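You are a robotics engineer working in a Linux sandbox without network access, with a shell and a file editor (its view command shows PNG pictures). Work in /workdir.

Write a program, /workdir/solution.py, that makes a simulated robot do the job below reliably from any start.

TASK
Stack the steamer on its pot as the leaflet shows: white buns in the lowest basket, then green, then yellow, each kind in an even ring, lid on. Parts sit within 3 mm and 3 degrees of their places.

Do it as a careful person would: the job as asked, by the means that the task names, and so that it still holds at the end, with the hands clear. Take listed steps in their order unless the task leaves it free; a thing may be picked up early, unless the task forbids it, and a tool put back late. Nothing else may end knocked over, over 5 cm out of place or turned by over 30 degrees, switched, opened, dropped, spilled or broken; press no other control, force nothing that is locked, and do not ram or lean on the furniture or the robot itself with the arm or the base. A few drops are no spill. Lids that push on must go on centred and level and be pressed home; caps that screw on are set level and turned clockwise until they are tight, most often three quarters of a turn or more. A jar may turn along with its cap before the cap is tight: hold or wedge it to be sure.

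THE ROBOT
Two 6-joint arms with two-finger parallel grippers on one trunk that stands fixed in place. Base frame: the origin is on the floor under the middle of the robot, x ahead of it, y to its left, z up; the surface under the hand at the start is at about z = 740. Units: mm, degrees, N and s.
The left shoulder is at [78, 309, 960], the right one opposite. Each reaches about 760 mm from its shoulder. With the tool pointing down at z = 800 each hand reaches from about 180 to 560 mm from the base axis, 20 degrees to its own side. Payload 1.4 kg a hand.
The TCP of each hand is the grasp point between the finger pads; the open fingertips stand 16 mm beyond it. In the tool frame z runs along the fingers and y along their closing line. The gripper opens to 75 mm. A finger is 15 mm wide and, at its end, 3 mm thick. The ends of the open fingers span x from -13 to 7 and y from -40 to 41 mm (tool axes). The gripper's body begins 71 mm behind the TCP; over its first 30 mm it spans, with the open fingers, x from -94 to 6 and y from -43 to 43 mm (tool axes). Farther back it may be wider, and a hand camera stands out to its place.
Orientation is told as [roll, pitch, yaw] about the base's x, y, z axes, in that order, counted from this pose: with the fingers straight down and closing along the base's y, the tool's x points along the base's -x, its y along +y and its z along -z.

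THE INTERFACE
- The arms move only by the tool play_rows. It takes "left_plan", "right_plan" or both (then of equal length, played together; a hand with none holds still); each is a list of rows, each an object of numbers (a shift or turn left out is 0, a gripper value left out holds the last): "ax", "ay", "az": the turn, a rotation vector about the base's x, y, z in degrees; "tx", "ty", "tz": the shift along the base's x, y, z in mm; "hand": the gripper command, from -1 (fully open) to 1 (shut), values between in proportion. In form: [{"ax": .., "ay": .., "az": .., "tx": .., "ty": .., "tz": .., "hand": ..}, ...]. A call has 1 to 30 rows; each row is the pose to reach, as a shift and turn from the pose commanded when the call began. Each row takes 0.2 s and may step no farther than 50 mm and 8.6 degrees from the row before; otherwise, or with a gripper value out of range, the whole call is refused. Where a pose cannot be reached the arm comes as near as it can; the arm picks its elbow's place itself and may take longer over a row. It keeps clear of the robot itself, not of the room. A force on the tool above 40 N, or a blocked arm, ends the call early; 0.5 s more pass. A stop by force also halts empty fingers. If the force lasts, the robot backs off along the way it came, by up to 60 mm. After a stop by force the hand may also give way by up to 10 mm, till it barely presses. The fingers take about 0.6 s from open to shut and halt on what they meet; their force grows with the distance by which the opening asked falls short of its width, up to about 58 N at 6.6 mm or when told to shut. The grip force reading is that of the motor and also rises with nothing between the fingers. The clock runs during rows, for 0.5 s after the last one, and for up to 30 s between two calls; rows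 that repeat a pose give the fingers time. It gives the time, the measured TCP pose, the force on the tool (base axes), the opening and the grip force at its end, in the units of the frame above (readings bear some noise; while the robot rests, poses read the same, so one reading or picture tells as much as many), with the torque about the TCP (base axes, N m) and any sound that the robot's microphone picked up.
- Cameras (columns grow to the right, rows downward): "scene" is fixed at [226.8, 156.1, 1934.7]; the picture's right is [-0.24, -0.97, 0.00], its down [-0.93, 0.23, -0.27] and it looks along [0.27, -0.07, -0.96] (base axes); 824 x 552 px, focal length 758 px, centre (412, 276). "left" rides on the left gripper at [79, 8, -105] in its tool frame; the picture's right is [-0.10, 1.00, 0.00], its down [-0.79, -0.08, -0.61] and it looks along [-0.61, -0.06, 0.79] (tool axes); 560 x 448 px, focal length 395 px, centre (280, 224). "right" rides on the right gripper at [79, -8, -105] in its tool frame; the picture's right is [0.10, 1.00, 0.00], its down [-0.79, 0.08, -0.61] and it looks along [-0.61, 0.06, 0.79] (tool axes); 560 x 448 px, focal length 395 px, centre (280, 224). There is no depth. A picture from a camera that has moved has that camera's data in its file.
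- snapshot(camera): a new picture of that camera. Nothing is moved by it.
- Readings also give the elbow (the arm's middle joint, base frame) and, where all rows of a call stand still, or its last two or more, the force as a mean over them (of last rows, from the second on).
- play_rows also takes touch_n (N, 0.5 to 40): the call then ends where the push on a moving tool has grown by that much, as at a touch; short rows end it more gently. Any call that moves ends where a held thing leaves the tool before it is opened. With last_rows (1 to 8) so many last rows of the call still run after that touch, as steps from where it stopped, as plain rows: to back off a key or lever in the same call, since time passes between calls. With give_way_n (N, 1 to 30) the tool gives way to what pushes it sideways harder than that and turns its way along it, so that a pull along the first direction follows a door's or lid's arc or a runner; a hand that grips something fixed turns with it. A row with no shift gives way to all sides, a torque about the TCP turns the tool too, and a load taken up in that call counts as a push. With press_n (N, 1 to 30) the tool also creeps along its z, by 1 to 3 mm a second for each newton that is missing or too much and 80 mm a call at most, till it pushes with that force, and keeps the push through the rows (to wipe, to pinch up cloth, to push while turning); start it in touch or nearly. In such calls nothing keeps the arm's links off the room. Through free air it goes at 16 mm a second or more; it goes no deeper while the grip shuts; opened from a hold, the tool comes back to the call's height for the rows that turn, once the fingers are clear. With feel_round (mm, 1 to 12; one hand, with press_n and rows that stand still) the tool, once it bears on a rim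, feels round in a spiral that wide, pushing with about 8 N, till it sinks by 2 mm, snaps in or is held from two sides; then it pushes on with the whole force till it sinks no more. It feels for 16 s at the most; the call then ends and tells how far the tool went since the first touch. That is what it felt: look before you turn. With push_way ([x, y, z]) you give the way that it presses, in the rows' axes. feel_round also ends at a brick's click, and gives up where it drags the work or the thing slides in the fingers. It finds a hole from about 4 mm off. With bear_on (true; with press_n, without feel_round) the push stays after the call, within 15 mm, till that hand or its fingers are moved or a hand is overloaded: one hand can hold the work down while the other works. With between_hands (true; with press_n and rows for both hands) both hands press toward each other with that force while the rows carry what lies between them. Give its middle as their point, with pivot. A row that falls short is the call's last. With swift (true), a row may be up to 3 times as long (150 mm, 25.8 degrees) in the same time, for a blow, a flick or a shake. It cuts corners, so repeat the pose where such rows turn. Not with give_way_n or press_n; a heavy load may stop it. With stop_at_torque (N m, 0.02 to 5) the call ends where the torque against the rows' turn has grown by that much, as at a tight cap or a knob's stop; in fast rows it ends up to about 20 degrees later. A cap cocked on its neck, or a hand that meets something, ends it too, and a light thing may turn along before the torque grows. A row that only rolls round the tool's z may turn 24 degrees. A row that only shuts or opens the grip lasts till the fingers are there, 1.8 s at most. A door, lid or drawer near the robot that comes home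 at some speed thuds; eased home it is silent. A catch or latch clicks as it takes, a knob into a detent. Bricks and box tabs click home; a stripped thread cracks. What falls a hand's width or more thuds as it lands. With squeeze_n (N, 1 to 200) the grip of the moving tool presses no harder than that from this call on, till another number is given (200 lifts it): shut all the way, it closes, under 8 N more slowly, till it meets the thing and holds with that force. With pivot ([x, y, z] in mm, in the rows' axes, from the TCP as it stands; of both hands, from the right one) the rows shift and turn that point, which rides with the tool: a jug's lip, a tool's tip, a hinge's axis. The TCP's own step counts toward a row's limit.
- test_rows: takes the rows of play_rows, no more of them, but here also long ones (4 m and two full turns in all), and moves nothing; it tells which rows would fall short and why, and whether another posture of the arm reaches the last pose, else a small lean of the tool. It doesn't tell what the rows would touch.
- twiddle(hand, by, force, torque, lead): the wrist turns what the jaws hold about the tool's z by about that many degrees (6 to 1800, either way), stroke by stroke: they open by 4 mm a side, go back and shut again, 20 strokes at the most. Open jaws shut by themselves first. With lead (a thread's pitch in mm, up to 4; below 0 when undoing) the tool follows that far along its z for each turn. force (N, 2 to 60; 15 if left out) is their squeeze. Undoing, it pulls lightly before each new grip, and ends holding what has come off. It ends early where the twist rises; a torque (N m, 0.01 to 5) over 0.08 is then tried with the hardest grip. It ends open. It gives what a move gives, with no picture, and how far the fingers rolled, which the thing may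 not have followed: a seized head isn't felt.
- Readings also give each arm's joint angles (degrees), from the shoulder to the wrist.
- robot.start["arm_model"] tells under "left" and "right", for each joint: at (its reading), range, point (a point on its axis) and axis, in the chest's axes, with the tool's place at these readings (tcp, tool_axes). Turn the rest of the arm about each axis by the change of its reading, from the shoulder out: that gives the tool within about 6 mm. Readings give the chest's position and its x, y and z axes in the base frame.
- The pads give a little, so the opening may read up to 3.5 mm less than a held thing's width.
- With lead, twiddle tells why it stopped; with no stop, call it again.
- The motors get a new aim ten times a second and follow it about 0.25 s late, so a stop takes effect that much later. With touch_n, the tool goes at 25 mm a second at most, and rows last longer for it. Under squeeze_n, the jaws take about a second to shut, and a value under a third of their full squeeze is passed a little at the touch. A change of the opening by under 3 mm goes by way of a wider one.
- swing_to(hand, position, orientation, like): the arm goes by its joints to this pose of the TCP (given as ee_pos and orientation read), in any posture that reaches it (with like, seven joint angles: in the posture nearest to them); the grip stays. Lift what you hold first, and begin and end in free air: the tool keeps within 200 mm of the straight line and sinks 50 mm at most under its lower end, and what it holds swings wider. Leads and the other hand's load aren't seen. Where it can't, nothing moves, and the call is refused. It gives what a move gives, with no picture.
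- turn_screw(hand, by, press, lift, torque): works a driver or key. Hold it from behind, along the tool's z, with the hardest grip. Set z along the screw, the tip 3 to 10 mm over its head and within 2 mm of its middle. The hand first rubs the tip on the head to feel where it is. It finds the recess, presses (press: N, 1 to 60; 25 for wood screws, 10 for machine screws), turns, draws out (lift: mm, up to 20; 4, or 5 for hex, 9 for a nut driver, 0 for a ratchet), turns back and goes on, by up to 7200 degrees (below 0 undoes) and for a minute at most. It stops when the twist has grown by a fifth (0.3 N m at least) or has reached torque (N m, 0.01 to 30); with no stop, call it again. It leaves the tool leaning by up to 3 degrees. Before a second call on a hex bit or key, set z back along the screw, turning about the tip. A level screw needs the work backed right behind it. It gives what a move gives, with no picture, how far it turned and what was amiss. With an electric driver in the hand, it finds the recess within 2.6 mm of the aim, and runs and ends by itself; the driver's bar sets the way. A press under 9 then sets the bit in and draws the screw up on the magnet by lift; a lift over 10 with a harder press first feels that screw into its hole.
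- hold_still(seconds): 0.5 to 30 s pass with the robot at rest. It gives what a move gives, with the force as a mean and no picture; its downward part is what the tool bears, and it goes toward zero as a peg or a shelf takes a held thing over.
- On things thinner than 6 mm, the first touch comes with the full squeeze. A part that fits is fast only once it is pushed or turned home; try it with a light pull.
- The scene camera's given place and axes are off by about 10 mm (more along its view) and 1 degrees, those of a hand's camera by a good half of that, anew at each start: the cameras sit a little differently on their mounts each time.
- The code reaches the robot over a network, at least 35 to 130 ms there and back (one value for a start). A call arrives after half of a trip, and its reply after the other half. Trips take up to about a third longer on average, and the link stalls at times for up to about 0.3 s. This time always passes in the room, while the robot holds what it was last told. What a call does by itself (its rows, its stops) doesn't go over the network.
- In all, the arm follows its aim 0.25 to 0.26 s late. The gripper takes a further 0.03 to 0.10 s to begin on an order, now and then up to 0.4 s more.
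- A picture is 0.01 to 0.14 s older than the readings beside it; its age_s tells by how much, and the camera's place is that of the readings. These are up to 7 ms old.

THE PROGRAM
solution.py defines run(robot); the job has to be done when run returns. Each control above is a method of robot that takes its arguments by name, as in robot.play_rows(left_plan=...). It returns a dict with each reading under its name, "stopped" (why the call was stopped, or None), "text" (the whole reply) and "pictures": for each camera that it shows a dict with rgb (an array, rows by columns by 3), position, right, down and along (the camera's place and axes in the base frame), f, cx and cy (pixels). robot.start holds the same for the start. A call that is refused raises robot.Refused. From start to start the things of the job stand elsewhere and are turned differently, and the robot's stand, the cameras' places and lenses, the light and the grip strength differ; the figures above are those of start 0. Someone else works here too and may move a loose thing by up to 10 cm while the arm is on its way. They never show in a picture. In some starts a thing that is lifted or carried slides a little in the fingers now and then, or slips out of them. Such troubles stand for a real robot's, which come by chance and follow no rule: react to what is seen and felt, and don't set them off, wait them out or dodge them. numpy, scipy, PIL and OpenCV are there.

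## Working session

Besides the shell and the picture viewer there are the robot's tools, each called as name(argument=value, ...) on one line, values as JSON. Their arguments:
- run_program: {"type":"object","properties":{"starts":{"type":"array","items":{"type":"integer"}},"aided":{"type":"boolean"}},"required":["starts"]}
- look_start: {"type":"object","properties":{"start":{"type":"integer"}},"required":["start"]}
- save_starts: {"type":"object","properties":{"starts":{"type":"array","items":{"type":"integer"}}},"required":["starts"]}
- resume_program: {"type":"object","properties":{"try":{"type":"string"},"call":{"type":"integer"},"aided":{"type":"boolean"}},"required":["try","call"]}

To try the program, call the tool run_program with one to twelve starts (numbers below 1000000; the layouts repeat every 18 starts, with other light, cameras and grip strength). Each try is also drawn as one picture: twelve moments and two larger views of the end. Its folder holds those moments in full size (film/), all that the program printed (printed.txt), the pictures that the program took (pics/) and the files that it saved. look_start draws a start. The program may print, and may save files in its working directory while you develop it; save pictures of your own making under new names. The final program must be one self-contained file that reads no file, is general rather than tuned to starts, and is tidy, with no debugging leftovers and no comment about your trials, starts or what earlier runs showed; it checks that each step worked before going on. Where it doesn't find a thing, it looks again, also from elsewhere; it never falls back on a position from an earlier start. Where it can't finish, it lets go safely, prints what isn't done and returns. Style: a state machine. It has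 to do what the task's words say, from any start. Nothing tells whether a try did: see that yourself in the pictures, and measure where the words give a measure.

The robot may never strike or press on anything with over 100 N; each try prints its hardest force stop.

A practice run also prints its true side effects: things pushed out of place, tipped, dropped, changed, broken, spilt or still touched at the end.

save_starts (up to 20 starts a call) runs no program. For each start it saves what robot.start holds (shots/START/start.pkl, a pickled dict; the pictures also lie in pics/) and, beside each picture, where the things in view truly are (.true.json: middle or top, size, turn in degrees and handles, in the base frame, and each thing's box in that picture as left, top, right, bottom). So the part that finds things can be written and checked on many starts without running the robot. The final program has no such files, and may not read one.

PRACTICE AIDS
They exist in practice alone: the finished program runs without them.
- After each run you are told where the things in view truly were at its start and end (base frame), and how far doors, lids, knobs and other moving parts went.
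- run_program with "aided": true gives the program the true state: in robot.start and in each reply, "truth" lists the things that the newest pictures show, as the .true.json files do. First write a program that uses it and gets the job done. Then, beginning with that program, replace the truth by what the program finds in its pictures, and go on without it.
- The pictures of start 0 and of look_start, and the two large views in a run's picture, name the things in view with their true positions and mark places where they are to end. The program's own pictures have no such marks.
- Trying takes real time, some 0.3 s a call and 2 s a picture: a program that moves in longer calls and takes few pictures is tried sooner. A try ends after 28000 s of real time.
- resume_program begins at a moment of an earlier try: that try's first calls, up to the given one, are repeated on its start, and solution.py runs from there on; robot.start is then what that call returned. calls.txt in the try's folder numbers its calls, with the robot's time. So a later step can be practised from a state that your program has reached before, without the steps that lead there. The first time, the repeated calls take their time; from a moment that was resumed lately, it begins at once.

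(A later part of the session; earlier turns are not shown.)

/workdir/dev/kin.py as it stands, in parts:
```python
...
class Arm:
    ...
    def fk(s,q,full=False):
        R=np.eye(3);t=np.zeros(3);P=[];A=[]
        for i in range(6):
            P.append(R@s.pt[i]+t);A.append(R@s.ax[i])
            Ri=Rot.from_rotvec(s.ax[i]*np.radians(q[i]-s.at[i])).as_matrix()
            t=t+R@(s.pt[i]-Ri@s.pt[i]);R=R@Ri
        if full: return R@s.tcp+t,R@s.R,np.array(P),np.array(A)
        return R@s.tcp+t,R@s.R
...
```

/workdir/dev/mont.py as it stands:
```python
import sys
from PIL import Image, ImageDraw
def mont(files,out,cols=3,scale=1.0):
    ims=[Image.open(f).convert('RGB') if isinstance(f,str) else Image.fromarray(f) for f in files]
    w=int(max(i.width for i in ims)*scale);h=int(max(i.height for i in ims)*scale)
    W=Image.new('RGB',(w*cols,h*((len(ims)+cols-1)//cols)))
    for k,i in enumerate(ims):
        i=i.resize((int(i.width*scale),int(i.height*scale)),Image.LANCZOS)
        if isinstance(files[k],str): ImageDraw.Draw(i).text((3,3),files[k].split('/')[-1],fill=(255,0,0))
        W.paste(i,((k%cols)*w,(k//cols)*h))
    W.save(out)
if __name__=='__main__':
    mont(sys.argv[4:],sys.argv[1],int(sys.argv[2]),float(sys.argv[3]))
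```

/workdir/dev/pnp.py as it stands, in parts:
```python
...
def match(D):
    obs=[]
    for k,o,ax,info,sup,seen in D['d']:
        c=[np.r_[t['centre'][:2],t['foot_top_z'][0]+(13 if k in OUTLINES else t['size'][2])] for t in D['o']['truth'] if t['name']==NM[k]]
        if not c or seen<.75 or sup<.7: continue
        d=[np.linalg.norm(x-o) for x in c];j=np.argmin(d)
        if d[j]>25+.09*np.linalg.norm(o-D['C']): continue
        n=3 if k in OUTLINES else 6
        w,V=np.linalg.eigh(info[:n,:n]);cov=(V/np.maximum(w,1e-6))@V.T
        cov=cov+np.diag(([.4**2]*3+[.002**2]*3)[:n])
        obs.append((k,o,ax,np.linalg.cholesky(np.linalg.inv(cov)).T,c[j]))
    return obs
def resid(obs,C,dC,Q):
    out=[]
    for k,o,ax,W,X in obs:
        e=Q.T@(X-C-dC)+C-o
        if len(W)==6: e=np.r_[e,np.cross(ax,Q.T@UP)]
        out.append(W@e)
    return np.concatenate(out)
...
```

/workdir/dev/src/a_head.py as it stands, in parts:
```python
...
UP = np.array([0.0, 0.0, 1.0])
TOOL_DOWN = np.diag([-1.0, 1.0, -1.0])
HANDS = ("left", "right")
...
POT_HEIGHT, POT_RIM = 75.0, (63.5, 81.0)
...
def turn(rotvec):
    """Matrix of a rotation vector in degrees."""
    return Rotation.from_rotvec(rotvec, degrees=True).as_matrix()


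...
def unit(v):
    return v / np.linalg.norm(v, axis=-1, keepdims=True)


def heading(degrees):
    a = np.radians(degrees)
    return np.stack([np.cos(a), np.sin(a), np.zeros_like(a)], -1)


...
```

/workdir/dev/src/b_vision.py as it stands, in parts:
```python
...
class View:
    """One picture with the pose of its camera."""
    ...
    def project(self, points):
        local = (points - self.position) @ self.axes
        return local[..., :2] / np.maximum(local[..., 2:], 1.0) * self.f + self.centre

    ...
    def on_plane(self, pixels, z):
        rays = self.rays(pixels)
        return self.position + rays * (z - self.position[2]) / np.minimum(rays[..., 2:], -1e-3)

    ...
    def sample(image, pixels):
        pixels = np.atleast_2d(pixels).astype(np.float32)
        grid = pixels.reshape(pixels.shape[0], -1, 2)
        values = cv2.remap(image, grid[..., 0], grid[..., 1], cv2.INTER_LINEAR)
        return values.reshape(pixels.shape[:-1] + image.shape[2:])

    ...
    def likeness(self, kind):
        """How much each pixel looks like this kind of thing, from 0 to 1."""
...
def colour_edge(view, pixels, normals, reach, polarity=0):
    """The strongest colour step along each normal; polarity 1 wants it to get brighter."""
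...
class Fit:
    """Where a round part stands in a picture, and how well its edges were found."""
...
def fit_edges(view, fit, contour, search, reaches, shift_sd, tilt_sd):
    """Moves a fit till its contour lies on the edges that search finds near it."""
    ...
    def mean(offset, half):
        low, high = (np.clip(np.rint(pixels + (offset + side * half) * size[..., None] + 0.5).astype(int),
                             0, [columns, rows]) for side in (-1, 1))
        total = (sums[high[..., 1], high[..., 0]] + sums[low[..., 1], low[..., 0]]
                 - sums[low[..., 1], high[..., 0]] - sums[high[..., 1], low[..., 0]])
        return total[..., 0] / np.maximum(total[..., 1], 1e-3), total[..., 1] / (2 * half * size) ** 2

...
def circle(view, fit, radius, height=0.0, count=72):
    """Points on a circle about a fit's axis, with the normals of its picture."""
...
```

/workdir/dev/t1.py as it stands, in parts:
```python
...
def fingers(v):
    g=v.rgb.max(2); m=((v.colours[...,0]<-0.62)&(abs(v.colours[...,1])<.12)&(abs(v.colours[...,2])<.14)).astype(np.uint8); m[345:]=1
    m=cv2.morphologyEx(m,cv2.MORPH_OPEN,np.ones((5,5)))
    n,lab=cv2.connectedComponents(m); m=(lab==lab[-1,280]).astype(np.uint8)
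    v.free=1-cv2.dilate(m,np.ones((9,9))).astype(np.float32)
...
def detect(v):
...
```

```bash
cd /workdir; sed -i 's/obs.append((k,o,ax,np.linalg.cholesky(np.linalg.inv(cov)).T,c\[j\]))/w,V=np.linalg.eigh(cov);obs.append((k,o,ax,(V\/np.sqrt(w)).T,c[j]))/; s/np.maximum(w,1e-6)/np.maximum(w,1e-3)/' dev/pnp.py; python3 dev/pnp.py
```

```text
0 left tcp [1.6 1.3 9.4] rot [ 1.5 -0.3 -0.7] tool [-1.4  0.6  0.7] rms 0.4 [2.6 0.2] [ -4.4  13.8  90.8  74.7  89.4 -36.4]
0 left tcp [-1.4  1.6  8.4] rot [ 1.3  0.1 -0.6] tool [-1.2 -0.5  0.7] rms 0.1 [1.4 0.2] [-10.1   7.9 103.6  63.6  91.5  15.6]
0 left tcp [0.6 3.  6.9] rot [ 2.  -1.1 -0.6] tool [-1.5 -1.8  0.7] rms 0.4 [2.4 0.3] [17.6 11.  97.9 70.2 91.  40.2]
0 left tcp [19.6  0.5 14.9] rot [1.4 3.7 4. ] tool [-5.2  0.9 -1.8] rms 0.1 [1.9 0.3] [ 45.2   5.  124.1  55.4 117.3 101.1]
0 left tcp [1.4 2.8 5.2] rot [ 1.9 -1.5 -0.9] tool [-1.6 -1.8  1. ] rms 0.4 [0.9 0.2] [33.8 20.9 86.  70.5 92.6 42.6]
0 left tcp [3.5 3.8 3. ] rot [ 1.5 -1.7 -0.8] tool [-1.7 -1.2  1.1] rms 0.4 [3.5 0.3] [ 39.9  12.  104.7  54.1  93.6  22.4]
0 right tcp [-1.3 -3.7  3.8] rot [-0.3  4.4  0.7] tool [ 3.3  3.  -0.9] rms 0.5 [1.4 0.3] [ 16.   21.6 102.   54.4  93.   59.6]
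0 right tcp [ 3.  -2.   1.7] rot [1.6 6.2 0.5] tool [-6.3  0.5 -1. ] rms 0.1 [12.3  0.9] [  9.6  24.9  97.3  60.   94.1 -61.7]
0 right tcp [  5.2 -17.8   2.7] rot [-2.9  4.5  0.5] tool [ 2.9  4.4 -0.7] rms 0.3 [2.5 0.3] [43.4 24.8 95.1 56.5 92.9 44.3]
0 right tcp [ 1.4 -9.4  3.7] rot [-0.9  5.3  0.5] tool [-2.   5.  -0.4] rms 0.4 [1.5 0.3] [24.3 18.6 95.9 61.9 89.9 -6.3]
0 right tcp [-2.8 -4.3 -0.2] rot [0.  5.1 1.1] tool [-0.7  5.  -0.9] rms 0.3 [1.1 0.2] [ 15.2   9.9 116.   41.8  91.9   9.7]
0 right tcp [  3.8 -16.7   1. ] rot [-3.2  4.2  0.6] tool [ 3.2  4.1 -1.1] rms 0.3 [2.9 0.4] [44.7 27.6 91.9 53.8 96.2 45. ]
4 left tcp [ 0.4 -2.4 -5.6] rot [-0.  -0.5 -0. ] tool [-0.3 -0.3  0. ] rms 0.1 [1.3 0.4] [ 11.3   1.6 104.8  72.5  89.2 -38.3]
4 left tcp [ 0.6 -3.9 -6.9] rot [ 0.   0.6 -0.2] tool [ 0.6  0.1 -0.1] rms 0.6 [2.  0.2] [ 33.    9.2 121.2  32.6  71.2 -46.2]
4 left tcp [-26.7 -68.5  73.4] rot [ 25.2 -11.3  -1.3] tool [-13.   24.3   2.8] rms 0.2 [55.5 21.4] [ 44.1  32.7  84.3  58.3  86.3 -41.5]
4 left tcp [-0.1 -3.1 -8.6] rot [-0.1 -0.3  0.3] tool [-0.2 -0.3 -0.3] rms 0.1 [3.6 0.5] [ 38.2  18.5  90.   67.5  89.  -17.1]
4 left tcp [-3.2 -5.2 -2.3] rot [ 1.  -0.8 -0.1] tool [-0.7  1.   0.4] rms 0.5 [4.6 0.7] [ 33.7  28.   94.8  43.8  72.5 -51.5]
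4 left tcp [-1.9 -5.9 -3.6] rot [ 0.6 -0.4 -0.1] tool [-0.4  0.6  0.2] rms 0.7 [1.1 0.2] [ 12.8  11.5 118.4  45.1  66.1 -78.2]
4 right tcp [  4.4  -2.5 -11.2] rot [-2.2 -3.2 -0.1] tool [ 2.1 -3.3  0.1] rms 0.2 [2.  1.2] [37.7 26.8 93.5 60.1 89.8 40.5]
4 right tcp [ 3.2 -4.5 -6.1] rot [-1.  -2.5 -0.4] tool [ 0.2 -2.7  0.4] rms 0.4 [1.7 0.4] [42.2 33.  85.5 56.6 98.6 59.5]
4 right tcp [ 2.9 -5.7 -7. ] rot [-1.5 -2.7 -0. ] tool [ 0.6 -3.   0.1] rms 0.6 [2.5 0.9] [12.1 31.6 89.6 62.5 88.3 30. ]
4 right tcp [-0.5 -6.  -4.7] rot [-1.4 -2.1 -0.2] tool [-0.6 -2.4  0.3] rms 0.7 [2.6 0.5] [  3.5  13.3 111.2  51.1  95.8  52.5]
4 right tcp [ 8.   1.3 -3.1] rot [-1.6 -2.6 -1. ] tool [3.2 0.2 0.4] rms 0.7 [1.5 1.3] [ 23.9  12.3 115.9  42.9  83.3 -37.5]
4 right tcp [ 7.5 -0.2 -3.9] rot [-1.3 -2.8 -0.5] tool [ 3.  -0.7  0.5] rms 0.4 [2.1 0.7] [ 20.1  10.9 118.   50.8  90.  -32.1]
11 left tcp [-4.2 -4.   4.7] rot [-0.7 -1.5  3.3] tool [-0.6 -1.5 -3.3] rms 0.1 [10.1  2.5] [ 26.7  18.5 105.5  52.8  89.4 -13.3]
11 left tcp [-1.3 -1.6  5.2] rot [-0.9 -1.6  3.2] tool [ 0.1 -1.8 -3.2] rms 0.2 [2.  0.3] [-13.4   2.5 104.7  72.2  89.3 -38.6]
11 left tcp [ 0.7 -1.   7. ] rot [-1.2 -1.6  2.7] tool [ 1.7 -0.7 -2.9] rms 0.2 [1.  0.2] [-18.    1.4 110.7  63.1  91.5  16.6]
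11 left tcp [ 0.8 -1.2  6.6] rot [-1.2 -0.9  3. ] tool [ 1.4 -0.2 -3.1] rms 0.3 [1.1 0.2] [1.250e+01 1.000e-01 1.104e+02 6.870e+01 9.080e+01 4.210e+01]
11 left tcp [-0.2 -1.5  5.4] rot [-1.4 -0.5  3.1] tool [ 1.3 -0.2 -3.1] rms 0.3 [1.1 0.2] [ 31.9   7.3 103.2  67.2  92.3  44.3]
11 left tcp [-0.4 -3.9  4.6] rot [-1.3 -0.8  3. ] tool [ 0.8 -1.5 -3. ] rms 0.3 [0.9 0.1] [ 23.5  32.6  84.1  67.9  91.1 -12.7]
11 right tcp [-1.4 -5.1 -2.1] rot [ 2.  -0.3  0.2] tool [-1.  -1.8 -0. ] rms 0.3 [1.7 0.3] [ 36.1  24.7  98.5  51.6  88.8 -17.2]
11 right tcp [ 4.  -4.6 -2.5] rot [ 3.2 -0.2  0.7] tool [-0.3 -3.2 -0.7] rms 0.2 [3.5 0.9] [ 19.   18.4 106.6  57.1  94.3 -61.8]
11 right tcp [-3.7 -4.1 -0.6] rot [ 1.9 -0.3  0.3] tool [-1.3 -1.4 -0.2] rms 0.4 [1.  0.2] [ 32.4  14.8 101.4  60.7  89.6  -6.8]
11 right tcp [-5.5 -1.   0.1] rot [ 1.6 -0.9  0.8] tool [-1.5 -1.2 -0.5] rms 0.4 [1.5 0.3] [ 23.9   3.  123.7  41.3  92.2  10.1]
11 right tcp [-7.2 -4.9 -1.6] rot [1.9 0.2 0.5] tool [-2.  -0.  -0.2] rms 0.2 [1.  0.3] [53.2 26.2 93.1 54.1 96.4 45.2]
11 right tcp [ 4.7 -5.1 -1.1] rot [ 1.5 -2.3  0.2] tool [ 1.7 -2.  -0.9] rms 0.5 [1.8 0.2] [-16.5  15.2 112.8  53.1  67.5 -92.7]
white 221 [-0.88  0.66  1.37]
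green 179 [0.09 1.24 2.78]
yellow 75 [-1.81  0.38  1.08]
pot 14 [-0.13  0.06  0.17]
basket 26 [-0.16 -0.06  0.05]
```

```bash
cd /workdir; cat > dev/emod.py <<'EOF'
import sys,pickle; sys.path.insert(0,'dev')
from pnp import *
from kin import Arm
out=pickle.load(open('dev/pnp.pkl','rb'))
def cols(A,D):
    p,R,P,Ax=A.fk(D['q'],True);C=D['C'];d={}
    J=np.vstack([np.radians(1)*np.cross(Ax,C-P).T,Ax.T])
    d['off']=(J,3.)
    Rt=D['Rt']
    d['camt']=(np.vstack([Rt,np.zeros((3,3))]),4.);d['camr']=(np.vstack([np.zeros((3,3)),Rt]),.5)
    # gravity torques
    com=[(P[1]+P[2])/2,(P[2]+P[3])/2,P[4],P[5]+R[:,2]*40];m=[1.2,1.,.5,.9];first=[1,2,4,5]
    tau=np.array([sum(Ax[i]@np.cross((c-P[i])/1000,[0,0,-9.8*mm]) for c,mm,f in zip(com,m,first) if f>=i) for i in range(6)])
    D['tau']=tau
    d['sag']=(J[:,1:5]*tau[1:5],np.array([.3,.3,1.5,1.5]))
    d['sign']=(J[:,1:5]*np.tanh(tau[1:5]/.05),.5)
    d['gain']=(J*np.radians(D['q']-[0,20,90,50,90,0]),1.5)
    d['base']=(np.vstack([np.c_[np.eye(3),np.radians(1)*np.cross(np.eye(3)[:2],C-P[0]).T],np.c_[np.zeros((3,3)),np.eye(3)[:,:2]]]),np.array([3,3,3,1,1]))
    d['len']=(np.vstack([np.c_[unit(P[2]-P[1]),unit(P[3]-P[2])],np.zeros((3,2))]),2.)
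    sx=np.cross(Ax[1],UP);Ls=[unit(P[2]-P[1]),unit(P[3]-P[2])];Z=[Ls[0],np.cross(Ls[0],Ax[1]),Ls[1],np.cross(Ls[1],Ax[1])]
    d['twist']=(np.array([np.r_[np.radians(1)*np.cross(z,C-P[k]),z] for z,k in zip(Z,(2,2,3,3))]).T,.7)
    return d
if __name__=='__main__':
 for (s,h),DD in out.items():
    A=Arm(pickle.load(open(f'shots/{s}/start.pkl','rb'))['arm_model'][h])
    DD=[D for D in DD if np.sqrt(D['cov'][0,0])<4 and np.sqrt(D['cov'][3,3])<.6 and len(D['obs'])>1]
    CC=[cols(A,D) for D in DD]
    print(s,h,len(DD),'fk err',np.round(np.max([np.linalg.norm(A.fk(D['q'])[0]-D['p']) for D in DD]),1))
    for mod in (['off','camt','camr'],['off','camt','camr','sag'],['off','camt','camr','sag','sign'],['off','camt','camr','gain'],['off','camt','camr','sag','base'],['off','camt','camr','sag','base','len','twist','gain']):
        H=[np.hstack([c[k][0] for k in mod]) for c in CC];sd=np.concatenate([np.broadcast_to(CC[0][k][1],CC[0][k][0].shape[1]) for k in mod])
        def f(x,full=True):
            r=np.concatenate([resid(D['obs'],D['C'],(Hh@x)[:3],turn((Hh@x)[3:])) for D,Hh in zip(DD,H)])
            return np.r_[r,x/sd] if full else r
        x=np.zeros(len(sd))
        for fs in (30,2): r=least_squares(f,x,loss='cauchy',f_scale=fs);x=r.x
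        e=np.array([D['x']-Hh@x for D,Hh in zip(DD,H)])
        print('   ','+'.join(mod[3:]),'cost %.0f/%d'%(2*r.cost,len(f(x,False))),'res',np.round(np.median(abs(e),0)*1.48,2),np.round(x,1).tolist() if len(x)<22 and 'gain' not in mod else '')
EOF
python3 dev/emod.py
```

```text
0 left 13 fk err 0.6
     cost 484/189 res [1.91 3.2  2.82 0.62 0.29 0.18] [0.4, 0.8, -0.5, 0.1, 1.7, -0.5, 1.1, 0.9, -7.7, -0.1, -0.7, -0.0]
    sag cost 455/189 res [1.3  3.33 3.31 0.63 0.3  0.2 ] [0.4, 0.6, -1.1, 0.7, 1.6, -0.5, 2.0, 1.3, -3.6, -0.1, -1.0, -0.0, 0.0, -0.0, 1.0, 0.6]
    sag+sign cost 453/189 res [1.37 2.97 3.37 0.59 0.26 0.17] [0.4, 0.7, -1.3, 1.1, 1.7, -0.5, 2.1, 1.3, -3.7, -0.1, -0.9, -0.0, -0.0, 0.0, 1.0, 0.9, 0.0, -0.0, -0.4, -0.1]
    gain cost 375/189 res [1.41 1.75 2.68 0.49 0.24 0.37] 
    sag+base cost 246/189 res [1.59 1.11 3.16 0.29 0.27 0.27] [0.3, 0.3, -0.5, -0.2, 1.5, -0.6, -0.1, 1.3, -3.5, -0.1, -0.4, 0.0, 0.1, 0.2, 0.8, 1.7, 1.6, -2.7, 0.9, -0.1, -1.3]
    sag+base+len+twist+gain cost 222/189 res [2.03 1.17 2.47 0.35 0.48 0.19] 
0 right 18 fk err 0.9
     cost 1753/291 res [ 4.74 10.06  3.54  1.65  0.91  0.16] [-2.0, 0.3, 2.8, 0.3, -1.6, -2.7, -12.7, -3.9, -12.2, -0.4, 0.7, 0.1]
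    sag cost 1489/291 res [3.77 7.85 3.14 0.88 0.86 0.23] [-1.8, 3.3, -5.0, 2.3, -1.2, -2.8, -6.5, -4.5, -9.0, -0.7, 0.1, 0.3, -0.1, 0.9, 1.4, -5.2]
    sag+sign cost 1478/291 res [1.89 7.47 2.78 0.86 0.37 0.15] [-2.2, 4.4, -3.2, 3.4, -1.9, -3.1, -6.2, -3.1, -5.8, -0.2, -0.3, 0.2, -0.2, 0.3, 1.8, -0.8, 0.1, -0.1, 0.1, -0.3]
    gain cost 971/291 res [2.71 6.09 1.85 0.54 0.58 0.86] 
    sag+base cost 354/291 res [1.26 1.02 1.83 0.24 0.38 0.13] [0.1, -0.8, 0.1, 5.6, -1.1, -0.5, 0.4, -2.5, -9.7, -0.7, -0.4, -0.0, 0.1, 0.1, 0.1, 0.8, 27.2, 1.0, -13.2, 0.0, -0.9]
    sag+base+len+twist+gain cost 312/291 res [0.79 0.79 1.24 0.21 0.21 0.14] 
4 left 7 fk err 0.5
     cost 137/93 res [3.3  1.12 1.96 0.56 0.91 0.21] [0.1, 0.2, 0.9, -1.0, 0.1, -0.1, -5.3, -0.3, 0.5, -0.2, 0.4, -0.0]
    sag cost 111/93 res [1.33 0.76 1.18 0.34 0.27 0.2 ] [-0.3, -0.9, -0.9, -0.1, 0.4, -0.3, -4.2, -2.7, 8.2, 0.2, -0.0, 0.1, 0.1, 0.1, 1.3, 0.4]
    sag+sign cost 111/93 res [1.34 0.8  1.45 0.33 0.3  0.22] [-0.2, -0.9, -1.0, -0.1, 0.4, -0.2, -4.2, -2.7, 8.1, 0.2, -0.1, 0.1, 0.1, 0.2, 1.2, 0.1, -0.0, -0.0, -0.0, 0.1]
    gain cost 115/93 res [1.94 0.53 1.52 0.34 0.47 0.15] 
    sag+base cost 80/93 res [0.81 1.54 0.93 0.33 0.09 0.19] [-0.2, -0.1, 0.6, -0.7, 0.0, -0.1, -3.8, -0.2, 5.7, 0.5, 0.3, 0.0, 0.0, -0.1, 0.5, -0.5, -1.1, -0.5, -0.6, 0.3, -0.7]
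    sag+base+len+twist+gain cost 71/93 res [0.79 1.07 1.1  0.22 0.16 0.15] 
4 right 8 fk err 0.5
     cost 165/144 res [1.08 5.07 2.12 0.81 0.38 0.16] [0.7, -0.2, 1.1, -2.1, 1.6, 0.9, -0.4, -2.8, 1.4, 0.6, -0.6, 0.1]
    sag cost 137/144 res [1.72 3.8  2.13 0.59 0.56 0.14] [0.7, -1.4, 0.4, -1.8, 1.6, 0.9, -1.1, -2.6, 4.8, 0.6, -0.5, 0.1, 0.1, 0.1, 0.8, 0.7]
    sag+sign cost 137/144 res [1.73 3.8  2.15 0.59 0.56 0.14] [0.7, -1.4, 0.4, -1.8, 1.6, 0.9, -1.1, -2.6, 4.6, 0.6, -0.5, 0.1, 0.1, 0.1, 0.8, 0.8, -0.0, 0.0, -0.0, -0.0]
    gain cost 108/144 res [2.57 2.79 2.23 0.52 0.37 0.21] 
    sag+base cost 92/144 res [1.38 1.63 1.56 0.37 0.26 0.12] [0.5, -0.8, 0.7, -1.6, 1.6, 0.6, -2.9, -4.1, 2.8, 0.3, -0.0, 0.2, 0.1, 0.1, 0.9, 1.5, 0.6, 2.3, -4.0, 0.1, -1.4]
    sag+base+len+twist+gain cost 72/144 res [1.21 0.96 1.17 0.16 0.18 0.16] 
11 left 16 fk err 0.7
     cost 338/234 res [1.18 1.57 0.96 0.37 0.25 0.16] [-0.3, -0.7, 1.7, -1.8, -0.9, 2.6, -1.3, 0.4, -9.2, 0.1, -0.2, -0.1]
    sag cost 281/234 res [0.81 1.4  1.01 0.32 0.19 0.16] [-0.4, -1.6, 1.6, -1.6, -1.0, 2.6, -1.2, 0.3, -6.9, -0.0, -0.2, -0.1, 0.1, -0.0, 0.8, 0.4]
    sag+sign cost 241/234 res [0.66 1.51 1.14 0.22 0.13 0.17] [-0.3, -1.8, 1.5, -1.4, -1.0, 2.6, -1.2, 0.4, -5.2, -0.0, -0.4, -0.1, 0.1, -0.0, 1.0, -0.8, -0.0, 0.0, 0.1, 0.5]
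    gain cost 280/234 res [1.05 1.58 1.31 0.37 0.25 0.12] 
    sag+base cost 224/234 res [0.83 1.26 0.95 0.31 0.06 0.16] [-0.3, -1.1, 1.5, -1.6, -1.1, 2.7, -1.0, 0.4, -4.8, 0.0, -0.2, -0.1, 0.1, -0.0, 0.8, 0.9, 0.1, 1.1, 1.4, 0.1, -0.5]
    sag+base+len+twist+gain cost 198/234 res [0.71 1.23 0.89 0.22 0.08 0.07] 
11 right 21 fk err 0.7
     cost 774/369 res [2.27 1.51 1.26 0.55 0.58 0.21] [-0.4, 0.3, 0.3, -0.8, -1.8, -0.8, 7.1, -2.7, -1.1, 0.1, -0.9, 0.3]
    sag cost 572/369 res [1.03 1.71 0.86 0.44 0.2  0.22] [-0.4, -1.7, -3.3, -1.1, -1.7, -0.8, 5.5, -3.3, 2.8, -0.1, -0.6, 0.2, 0.1, 0.9, 0.2, 1.6]
    sag+sign cost 571/369 res [0.82 1.74 0.9  0.43 0.23 0.21] [-0.4, -1.8, -3.0, -1.1, -1.7, -0.8, 5.4, -3.2, 3.4, -0.1, -0.6, 0.2, 0.1, 0.9, 0.3, 1.4, -0.0, -0.1, 0.1, 0.0]
    gain cost 601/369 res [2.19 0.75 1.36 0.26 0.21 0.18] 
    sag+base cost 411/369 res [0.83 1.47 0.86 0.21 0.08 0.15] [-0.1, -2.1, -0.7, -0.1, -1.9, -0.6, 4.3, -2.2, -2.3, -0.1, -0.3, 0.2, 0.1, 0.2, 0.0, 0.5, 0.8, -3.0, -10.5, -0.3, -0.4]
    sag+base+len+twist+gain cost 356/369 res [0.62 1.51 0.63 0.22 0.11 0.15] 
```

```bash
cd /workdir; cat > dev/emod2.py <<'EOF'
from emod import *
for (s,h),DD in out.items():
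    A=Arm(pickle.load(open(f'shots/{s}/start.pkl','rb'))['arm_model'][h])
    DD=[D for D in DD if np.sqrt(D['cov'][0,0])<4 and np.sqrt(D['cov'][3,3])<.6 and len(D['obs'])>1]
    CC=[cols(A,D) for D in DD]
    for c in CC:
        c['bt']=(c['base'][0][:,:3],25.);c['br']=(c['base'][0][:,3:],1.)
    print(s,h,len(DD))
    B=['off','camt','camr','bt']
    for mod in (B,B+['sag'],B+['sag','br'],B+['sag','sign'],B+['sag','gain']):
        H=[np.hstack([c[k][0] for k in mod]) for c in CC];sd=np.concatenate([np.broadcast_to(CC[0][k][1],CC[0][k][0].shape[1]) for k in mod])
        def f(x,full=True):
            r=np.concatenate([resid(D['obs'],D['C'],(Hh@x)[:3],turn((Hh@x)[3:])) for D,Hh in zip(DD,H)])
            return np.r_[r,x/sd] if full else r
        x=np.zeros(len(sd))
        for fs in (30,2): r=least_squares(f,x,loss='cauchy',f_scale=fs);x=r.x
        e=np.array([D['x']-Hh@x for D,Hh in zip(DD,H)])
        print('   ','+'.join(mod[4:]),'cost %.0f/%d'%(2*r.cost,len(f(x,False))),'res',np.round(np.median(abs(e),0)*1.48,2),np.round(x,1).tolist() if len(mod)<6 else '')
        if mod==B+['sag']:
            for q in (A.at,np.array([0,20,90,70,90,0.])):
                p,R=A.fk(q);c=cols(A,dict(q=q,C=p,Rt=R));print('        tcp err at',q,np.round(np.hstack([c['off'][0],c['base'][0][:,:3],c['sag'][0]])@np.r_[x[:6],x[12:]],1))
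EOF
cd dev; sed -i "s#'dev/#'/workdir/dev/#g" pnp.py emod.py; cd ..; PYTHONPATH=dev python3 dev/emod2.py
```

```text
Traceback (most recent call last):
  File "/workdir/dev/emod2.py", line 1, in <module>
    from emod import *
  File "/workdir/dev/emod.py", line 2, in <module>
    from pnp import *
  File "/workdir/dev/pnp.py", line 2, in <module>
    exec(open('/workdir/dev/src/a_head.py').read())
    ~~~~^^^^^^^^^^^^^^^^^^^^^^^^^^^^^^^^^^^^^^^^^^^
  File "<string>", line 7, in <module>
ModuleNotFoundError: No module named 'cv2'
```

```bash
cd /workdir; python3 dev/emod2.py
```

```text
0 left 13
     cost 332/189 res [2.2  1.82 2.95 0.44 0.55 0.16] [0.5, -0.0, 0.6, 0.1, 1.8, -0.4, 2.5, 1.8, -7.2, -0.0, -0.8, -0.0, 5.7, -2.9, 1.0]
    sag cost 297/189 res [1.29 1.95 3.15 0.43 0.25 0.27] [0.5, -0.9, -0.1, -0.5, 1.8, -0.5, 3.2, 2.2, 0.4, -0.1, -1.0, -0.0, 5.6, -3.7, 8.4, 0.1, 0.2, 0.9, 1.9]
        tcp err at [-27.36   4.88  99.26  75.49  90.69 -27.22] [ 1.5 -2.1  6.7  1.4  1.1 -1. ]
        tcp err at [ 0. 20. 90. 70. 90.  0.] [ 2.2 -0.8  5.6  1.8  0.5 -1. ]
    sag+br cost 245/189 res [1.53 1.04 3.12 0.32 0.27 0.28] 
    sag+sign cost 297/189 res [1.34 1.96 3.2  0.42 0.27 0.28] 
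    sag+gain cost 290/189 res [1.27 1.94 3.64 0.47 0.26 0.2 ] 
0 right 18
     cost 422/291 res [2.34 1.6  1.03 0.31 0.53 0.16] [0.3, -0.2, 0.4, 5.9, -1.1, -0.4, 2.5, -1.1, -9.7, -0.4, -0.8, -0.0, 29.2, -0.8, -10.5]
    sag cost 379/291 res [2.1  1.09 1.68 0.3  0.5  0.14] [0.2, -1.5, -0.3, 5.5, -1.0, -0.4, 2.3, -1.4, -7.8, -0.4, -0.8, -0.0, 30.0, 0.3, -9.5, 0.1, 0.3, 0.0, 0.9]
        tcp err at [28.54 11.48 91.45 76.72 89.6  28.46] [ 2.9 -9.9 -5.3 -1.8  5.5  0.7]
        tcp err at [ 0. 20. 90. 70. 90.  0.] [ 1.7  4.4 -4.7  1.   5.8  0.7]
    sag+br cost 335/291 res [1.28 1.1  1.85 0.27 0.4  0.13] 
    sag+sign cost 363/291 res [1.72 1.07 1.56 0.33 0.45 0.15] 
    sag+gain cost 369/291 res [2.2  1.   1.32 0.27 0.5  0.19] 
4 left 7
     cost 133/93 res [3.29 1.2  2.04 0.47 0.91 0.2 ] [0.2, 0.1, 0.8, -0.8, 0.1, 0.1, -4.2, -2.2, 1.5, -0.2, 0.3, 0.0, 2.6, 0.8, 0.4]
    sag cost 110/93 res [1.55 0.91 1.21 0.34 0.28 0.2 ] [-0.3, -1.2, -0.9, -0.2, 0.5, -0.3, -3.4, -2.4, 7.7, 0.3, 0.0, 0.1, 0.4, -0.9, -0.5, 0.1, 0.2, 1.3, -0.0]
        tcp err at [46.18 21.93 71.9  85.94 90.27 45.99] [ 2.6  1.3  0.6  0.2 -0.5 -0. ]
        tcp err at [ 0. 20. 90. 70. 90.  0.] [ 0.7  2.2  0.9  0.5 -0.2 -0. ]
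    sag+br cost 79/93 res [0.82 1.4  0.96 0.32 0.1  0.18] 
    sag+sign cost 109/93 res [1.4  0.8  1.68 0.32 0.3  0.21] 
    sag+gain cost 104/93 res [1.92 1.25 1.75 0.42 0.36 0.18] 
4 right 8
     cost 155/144 res [0.81 4.5  2.01 0.73 0.32 0.15] [0.9, -0.6, 1.1, -1.7, 1.7, 1.1, -0.6, -4.0, -0.3, 0.4, -0.6, 0.1, 1.8, 0.1, -3.5]
    sag cost 96/144 res [1.74 1.65 2.19 0.41 0.41 0.15] [0.7, -3.2, 1.4, -1.2, 1.8, 0.9, -2.4, -3.9, -0.5, 0.3, -0.2, 0.2, 3.6, 2.1, -9.1, 0.2, 0.0, 0.8, 0.2]
        tcp err at [12.05  8.94 83.53 87.68 89.59 12.08] [ 1.   0.1 -6.3 -1.4 -2.1 -0.2]
        tcp err at [ 0. 20. 90. 70. 90.  0.] [ 1.9  1.4 -5.6 -1.8 -1.4 -0.2]
    sag+br cost 88/144 res [1.64 1.36 1.43 0.38 0.24 0.13] 
    sag+sign cost 93/144 res [1.7  1.53 2.37 0.41 0.46 0.15] 
    sag+gain cost 88/144 res [1.62 1.56 1.68 0.48 0.29 0.18] 
11 left 16
     cost 292/234 res [0.98 1.03 1.04 0.25 0.24 0.16] [-0.1, -0.8, 1.9, -2.0, -1.0, 2.9, -0.5, 0.4, -7.7, 0.1, -0.2, -0.1, 1.1, 1.9, 2.6]
    sag cost 244/234 res [0.83 1.66 1.13 0.26 0.17 0.15] [-0.1, -1.7, 1.9, -1.8, -1.0, 2.8, -0.4, 0.4, -5.1, -0.0, -0.3, -0.1, 1.5, 1.3, 2.7, 0.1, -0.0, 0.7, 0.7]
        tcp err at [25.4   6.23 92.47 81.37 90.04 25.4 ] [-0.4 -2.5  0.1 -1.3 -0.5  2.9]
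        tcp err at [ 0. 20. 90. 70. 90.  0.] [ 0.1 -3.1  0.1 -1.  -0.8  2.9]
    sag+br cost 224/234 res [0.85 1.21 0.97 0.28 0.07 0.16] 
    sag+sign cost 218/234 res [1.1  1.44 1.02 0.23 0.12 0.16] 
    sag+gain cost 232/234 res [0.96 1.4  1.19 0.28 0.15 0.13] 
11 right 21
     cost 581/369 res [2.36 1.93 1.17 0.33 0.42 0.16] [0.0, 0.0, -0.5, -0.2, -1.8, -0.5, 5.4, -1.1, -2.9, 0.2, -0.6, 0.2, 0.2, -6.1, -6.4]
    sag cost 457/369 res [1.51 1.9  1.01 0.41 0.21 0.18] [0.1, -2.1, -1.6, -0.5, -1.8, -0.4, 4.7, -1.3, -1.5, 0.2, -0.5, 0.1, 2.6, -4.7, -7.6, 0.1, 0.5, -0.3, 0.8]
        tcp err at [-27.98   4.87  99.24  75.3   90.73 -27.84] [ 3.3  0.9 -5.7  1.  -1.9  0.5]
        tcp err at [ 0. 20. 90. 70. 90.  0.] [ 1.1  0.6 -4.2  1.8 -1.   0.5]
    sag+br cost 403/369 res [0.72 1.51 0.89 0.2  0.09 0.15] 
    sag+sign cost 456/369 res [1.54 1.88 1.02 0.42 0.24 0.19] 
    sag+gain cost 451/369 res [1.53 1.92 1.19 0.4  0.21 0.22] 
```

```bash
cd /workdir; cat > dev/fing2.py <<'EOF'
import sys,pickle; sys.path.insert(0,'dev')
exec(open('dev/src/a_head.py').read()+open('dev/src/b_vision.py').read())
from mont import mont
from scipy.optimize import least_squares
V=[]
def add(o,h,key):
    v=View(o['pictures'][h]);Rt=Rotation.from_euler('xyz',o[h+'_orientation'],degrees=True).as_matrix()@TOOL_DOWN
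    v.position=(v.position-o[h+'_ee_pos'])@Rt;v.axes=Rt.T@v.axes;V.append((v,o[h+'_gripper_width'],key))
for i in range(18):
    s=pickle.load(open(f'shots/{i}/start.pkl','rb'))
    for k,h in enumerate(HANDS): add(s,h,2*i+k)
for t,o,c in pickle.load(open('runs/005_start0/log.pkl','rb')):
    if t=='snap right finger' and o['right_gripper_width']>10: add(o,'right',1)
print(V[0][0].position,V[0][0].axes,V[1][0].position,V[1][0].axes,np.std([v[0].position for v in V[0:36:2]],0))
# chain: D C B A E F  (x,t,z)
G0=np.array([(6,19,-46),(4,6,-9),(3,2.3,16),(3,0,16),(-9.5,0,16),(-50,1,-29)],float)
N=(10,8,2,4,8)
def pts(G,w):
    P=[];T=[]
    for s in (1,-1):
        Q=G*[1,s,1]+[0,s*w/2,0]
        for k,n in enumerate(N):
            f=np.linspace(0,1,n+2)[1:-1,None];P.append(Q[k]+f*(Q[k+1]-Q[k]));T.append(np.tile(s*(Q[k+1]-Q[k]),(n,1)))
    return np.vstack(P),np.vstack(T)
def prj(v,P,x): return v.project(P@turn(x[3:]).T+x[:3])
def nrm(v,P,T,x):
    d=unit(prj(v,P+.01*T,x)-prj(v,P,x));return np.c_[-d[:,1],d[:,0]]
X=np.zeros((36,6));G=G0.copy()
for v,w,k in V[:36]:
    P,T=pts(G,w);l=np.ascontiguousarray(v.colours[...,0]);n=nrm(v,P,T,np.zeros(6))
    g=np.stack(np.meshgrid(np.arange(-14,14.1,.7),np.arange(-14,14.1,.7),np.arange(-12,12.1,1.5)),-1).reshape(-1,3)
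    u=v.project(P[None]+g[:,None]);sc=np.tanh(2*(v.sample(l,u+3*n)-v.sample(l,u-3*n))).sum(1)
    X[k,:3]=g[np.argmax(sc)]
    if k==0: print(sc.max(),sc.min())
for it,reach in enumerate((8,5,3,2,2)):
    M=[]
    for v,w,k in V:
        P,T=pts(G,w);u=prj(v,P,X[k]);n=nrm(v,P,T,X[k]);o,q=colour_edge(v,u,n,reach,1);M.append((u+o[:,None]*n,n,q))
    def f(z):
        Gz=z[:18].reshape(6,3);Xz=z[18:].reshape(36,6)
        r=[((prj(v,pts(Gz,w)[0],Xz[k])-u)*n).sum(1)*q for (v,w,k),(u,n,q) in zip(V,M)]
        return np.r_[np.concatenate(r),((Gz-G0)/[[2,2,1],[2,2,2],[3,1,.05],[3,.05,.05],[3,.05,.05],[3,2,.5]]).ravel()*.4,(Xz/[5,5,5,.5,.5,.5]).ravel()*.4,(Gz[2,0]-Gz[3,0])*3]
    r=least_squares(f,np.r_[G.ravel(),X.ravel()],loss='soft_l1',f_scale=.5,max_nfev=6);G=r.x[:18].reshape(6,3);X=r.x[18:].reshape(36,6)
    print(np.round(G,1).tolist(),np.median(abs(r.fun[:2000])))
print(np.round(X.mean(0),2),np.round(X.std(0),2),abs(X).max(0).round(1))
ims=[]
for v,w,k in (V[0],V[13],V[35],V[-1]):
    im=cv2.resize((255*(v.rgb/255)**.6).astype(np.uint8),None,fx=2,fy=2,interpolation=cv2.INTER_CUBIC)
    for u in prj(v,pts(G,w)[0],X[k]): cv2.circle(im,tuple(np.rint(u*2+.5).astype(int).tolist()),2,(255,0,0),-1)
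    ims.append(im[240:])
mont(ims,'dev/m.png',2,.7)
EOF
python3 dev/fing2.py
```

```text
[  79.77822086    7.84950888 -105.30066803] [[-9.85207777e-02 -7.86494970e-01 -6.09687886e-01]
 [ 9.95134794e-01 -7.82534254e-02 -5.98593627e-02]
 [-6.31077744e-04 -6.12619019e-01  7.90378099e-01]] [  80.33517029   -8.84858443 -104.42156371] [[ 0.09707667 -0.78656128 -0.60983397]
 [ 0.99527566  0.07574996  0.0607314 ]
 [-0.00157407 -0.61284851  0.79019885]] [0.36566867 0.34103358 0.16397431]
50.640717 -10.8127
[[5.5, 19.5, -45.9], [3.3, 6.9, -9.7], [3.4, 2.4, 16.1], [3.1, -0.3, 16.2], [-9.5, -0.5, 16.1], [-49.7, 1.8, -29.2]] 0.3128290808026173
[[4.4, 20.6, -45.5], [3.1, 7.3, -10.1], [3.6, 2.2, 16.4], [2.8, -0.3, 16.2], [-9.9, -0.4, 16.0], [-49.4, 1.7, -29.5]] 0.14618322090389718
[[4.1, 20.9, -45.4], [3.1, 7.3, -10.1], [3.6, 2.1, 16.5], [2.6, -0.3, 16.2], [-10.0, -0.3, 16.0], [-49.4, 1.7, -29.5]] 0.1268930321198929
[[6.2, 21.2, -45.9], [5.9, 7.4, -12.0], [5.4, 2.7, 16.6], [4.6, 0.1, 15.6], [-8.1, 0.0, 15.2], [-44.3, 1.6, -28.7]] 0.09653118227527427
[[6.2, 21.2, -45.8], [5.8, 7.5, -11.7], [5.9, 2.5, 16.0], [4.5, 0.2, 16.1], [-7.9, -0.0, 15.2], [-44.5, 1.5, -28.9]] 0.09790920701722391
[ 1.27  0.35 -1.1   0.15 -0.03  0.02] [4.81 3.78 5.45 0.37 0.36 0.41] [13.   8.4 11.1  1.1  1.2  1.5]
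```

View /workdir/dev/m.png

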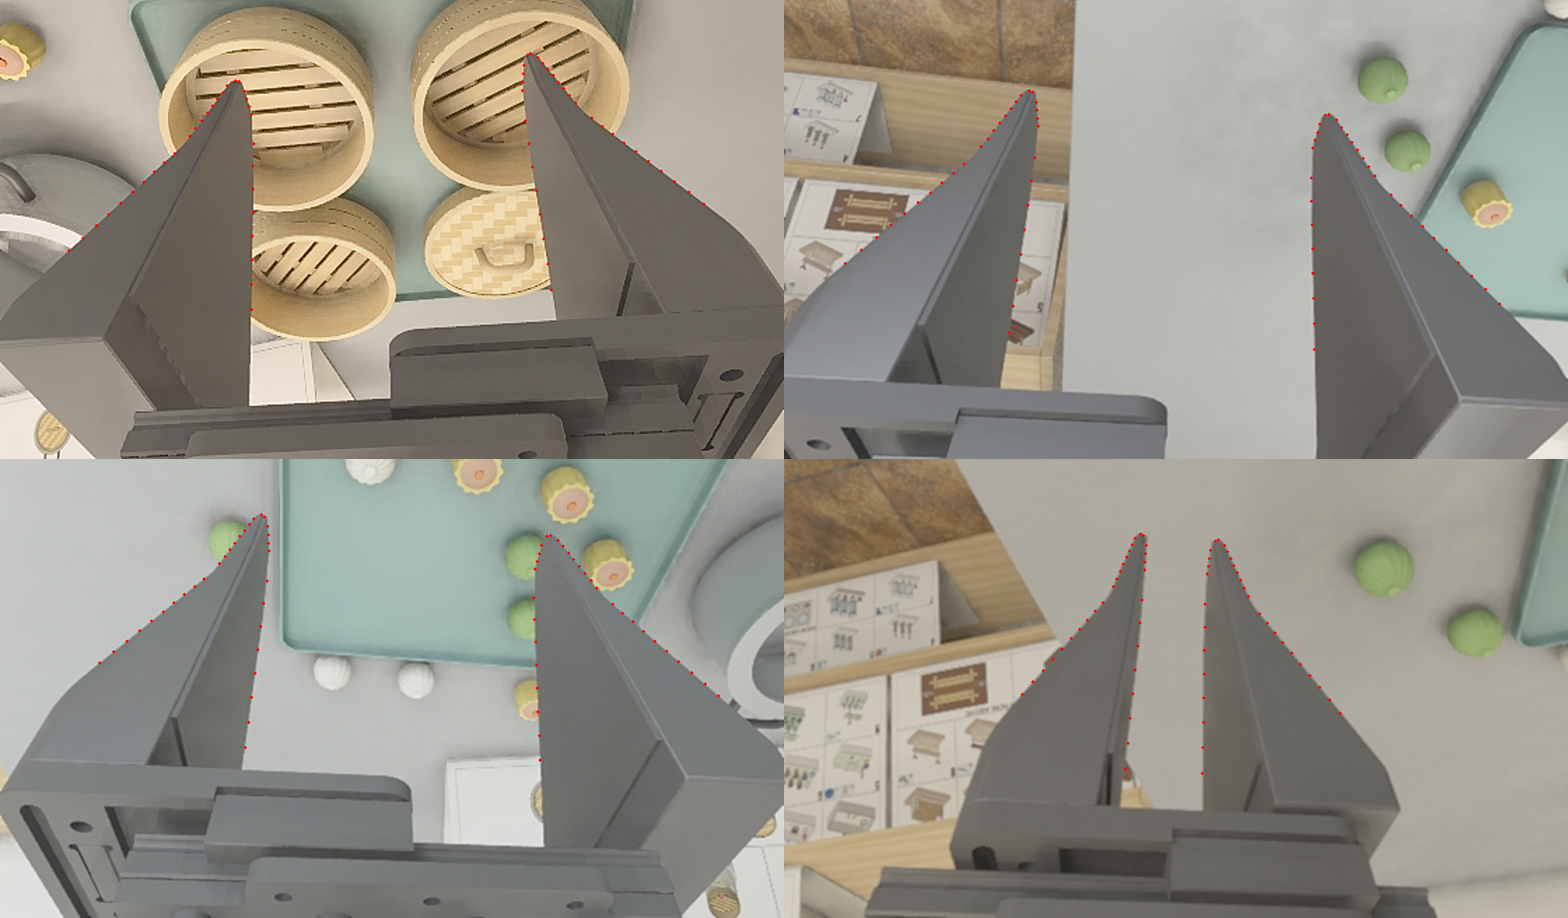

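```bash
cd /workdir; sed -i 's/enumerate((8,5,3,2,2))/enumerate((8,5,3,2,2,2,2,2))/; s/max_nfev=6/max_nfev=12/' dev/fing2.py; python3 dev/fing2.py | tail -3; cat > dev/meas.py <<'EOF'
from t1 import *
L=pickle.load(open('runs/003_start0/log.pkl','rb'))
O=[o for t,o,c in L if t.startswith('snap left')]
for o in O[::2]:
    h='left';Rt=Rotation.from_euler('xyz',o[h+'_orientation'],degrees=True).as_matrix()@TOOL_DOWN
    print(np.round((o['pictures'][h]['position']-o[h+'_ee_pos'])@Rt,2),end='')
print()
def level(v,f,z):
    w=np.cross(f.axis,UP);Q=turn(np.degrees(w));v.position=Q@(v.position-f.origin)+[0,0,z];v.axes=Q@v.axes
def top(v,z,Z=3.3,R=120):
    s=np.arange(-R,R,1/Z);P=np.stack(np.broadcast_arrays(-s[:,None],-s[None],z),-1)
    im=v.sample(v.rgb,v.project(P)).astype(np.uint8).copy()
    for k in range(-R,R,20): 
        for j in range(-R,R,20): cv2.circle(im,(int((k+R)*Z),int((j+R)*Z)),1,(255,0,0) if k*j else (0,0,255),-1)
    return im
def side(v,P0,d,Z=6.6):
    s=np.arange(-60,60,1/Z);z=np.arange(60,-10,-1/Z);P=P0+s[None,:,None]*d+z[:,None,None]*UP
    im=v.sample(v.rgb,v.project(P)).astype(np.uint8).copy()
    for k in range(-60,60,10):
        for j in range(-10,60,10): cv2.circle(im,(int((k+60)*Z),int((60-j)*Z)),2,(255,0,0) if k*j else (0,0,255),-1)
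    return im
v=View(O[8]['pictures']['left']);fingers(v);f=[f for k,f in detect(v) if k=='basket'][0];level(v,f,54);vb=v
# radii
for rad in (64,70):
    P,n=circle(v,Fit([0,0,54],UP),rad);u=v.project(P);nn=unit((n@v.axes)[:,:2]);o,q=colour_edge(v,u,nn,3);print(rad,np.median(o[q>.5]))
v2=View(O[9]['pictures']['left']);fingers(v2);f=[f for k,f in detect(v2) if k=='basket'][0];level(v2,f,54)
for z in np.arange(8,20,1.):
    s=np.arange(-30,30,.25);pr=[]
    for w in (vb,v2):
        a=heading(-1.5 if w is vb else -1.5);P=s[:,None,None]*a+np.arange(-10,10.)[None,:,None]*np.cross(UP,a)+z*UP
        pr.append(w.sample(np.ascontiguousarray(w.colours[...,0]),w.project(P)).mean(1))
    e=[s[1:][np.nonzero((p[:-1]>np.percentile(p,70)-.25)!=(p[1:]>np.percentile(p,70)-.25))[0]] for p in pr]
    if z in (10,12,14,16): print(z,e)
vp=View(O[6]['pictures']['left']);fingers(vp);f=[f for k,f in detect(vp) if k=='pot'][0];level(vp,f,75)
for rad in POT_RIM:
    P,n=circle(vp,Fit([0,0,75],UP),rad);u=vp.project(P);nn=unit((n@vp.axes)[:,:2]);o,q=colour_edge(vp,u,nn,3);print(rad,np.median(o[q>.5]))
vl=View(O[10]['pictures']['left']);fingers(vl);s=vl.on_plane(np.array([231,132.]),768)
f=Fit(s,UP);bam=vl.likeness('bamboo')
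fit_edges(vl,f,lambda f:circle(vl,f,70),lambda p,n,r:colour_edge(vl,p,n,r),(8,5,3,2,2),20,4);print(f.origin,f.axis,f.support);level(vl,f,24)
A=np.hstack([top(vp,60),top(vb,14)]);B=np.hstack([side(vl,np.zeros(3),heading(89.)),side(v2,np.array([-70,0,0.]),heading(89.))])
cv2.imwrite('dev/m.png',np.vstack([A,B[:,:A.shape[1]]])[...,::-1])
EOF
python3 dev/meas.py
```

```text
[[6.1, 21.5, -45.8], [5.7, 7.5, -11.2], [6.0, 2.4, 16.1], [4.8, 0.0, 16.0], [-7.9, -0.0, 15.8], [-45.1, 1.6, -29.1]] 0.09514771832177257
[[6.1, 21.5, -45.8], [5.7, 7.5, -11.2], [6.0, 2.4, 16.1], [4.8, 0.0, 16.0], [-7.9, -0.0, 15.8], [-45.0, 1.6, -29.1]] 0.09500258182061876
[ 1.34  0.36 -1.58  0.17 -0.03  0.03] [4.8  3.77 5.44 0.43 0.42 0.44] [13.1  8.4 11.6  1.8  1.7  1.8]
[  79.79    7.61 -105.3 ][  78.95    8.69 -106.21][  79.57    7.17 -105.82][  79.6     7.63 -104.85][  79.33    7.05 -105.02][  79.2     7.89 -105.01]
64 0.13575147092342377
70 -0.22263354808092117
10.0 [array([-28.  , -23.  , -10.5 ,  -6.  ,   6.75,  11.5 ,  24.  ,  28.75]), array([-10.25,  -5.75,   7.  ,  11.75,  24.  ,  29.  ])]
12.0 [array([-28.75, -24.  , -11.5 ,  -7.  ,   5.75,  10.5 ,  22.75,  27.75]), array([-12.25,  -7.75,   4.75,   9.5 ,  21.75,  26.75])]
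14.0 [array([-29.5 , -24.75, -12.25,  -7.75,   4.75,   9.5 ,  21.75,  26.5 ]), array([-14.25,  -9.75,   2.5 ,   7.25,  19.5 ,  24.25])]
16.0 [array([-25.5 , -13.25,  -8.75,   3.75,   8.5 ,  20.5 ,  25.5 ]), array([-16.25, -11.75,   0.5 ,   5.  ,  17.  ,  21.75])]
63.5 0.12363998591899872
81.0 -0.08056177198886871
[563.18010417 510.15087459 766.23560822] [-0.03640486 -0.01994482  0.99913807] 0.5817181723458427
```

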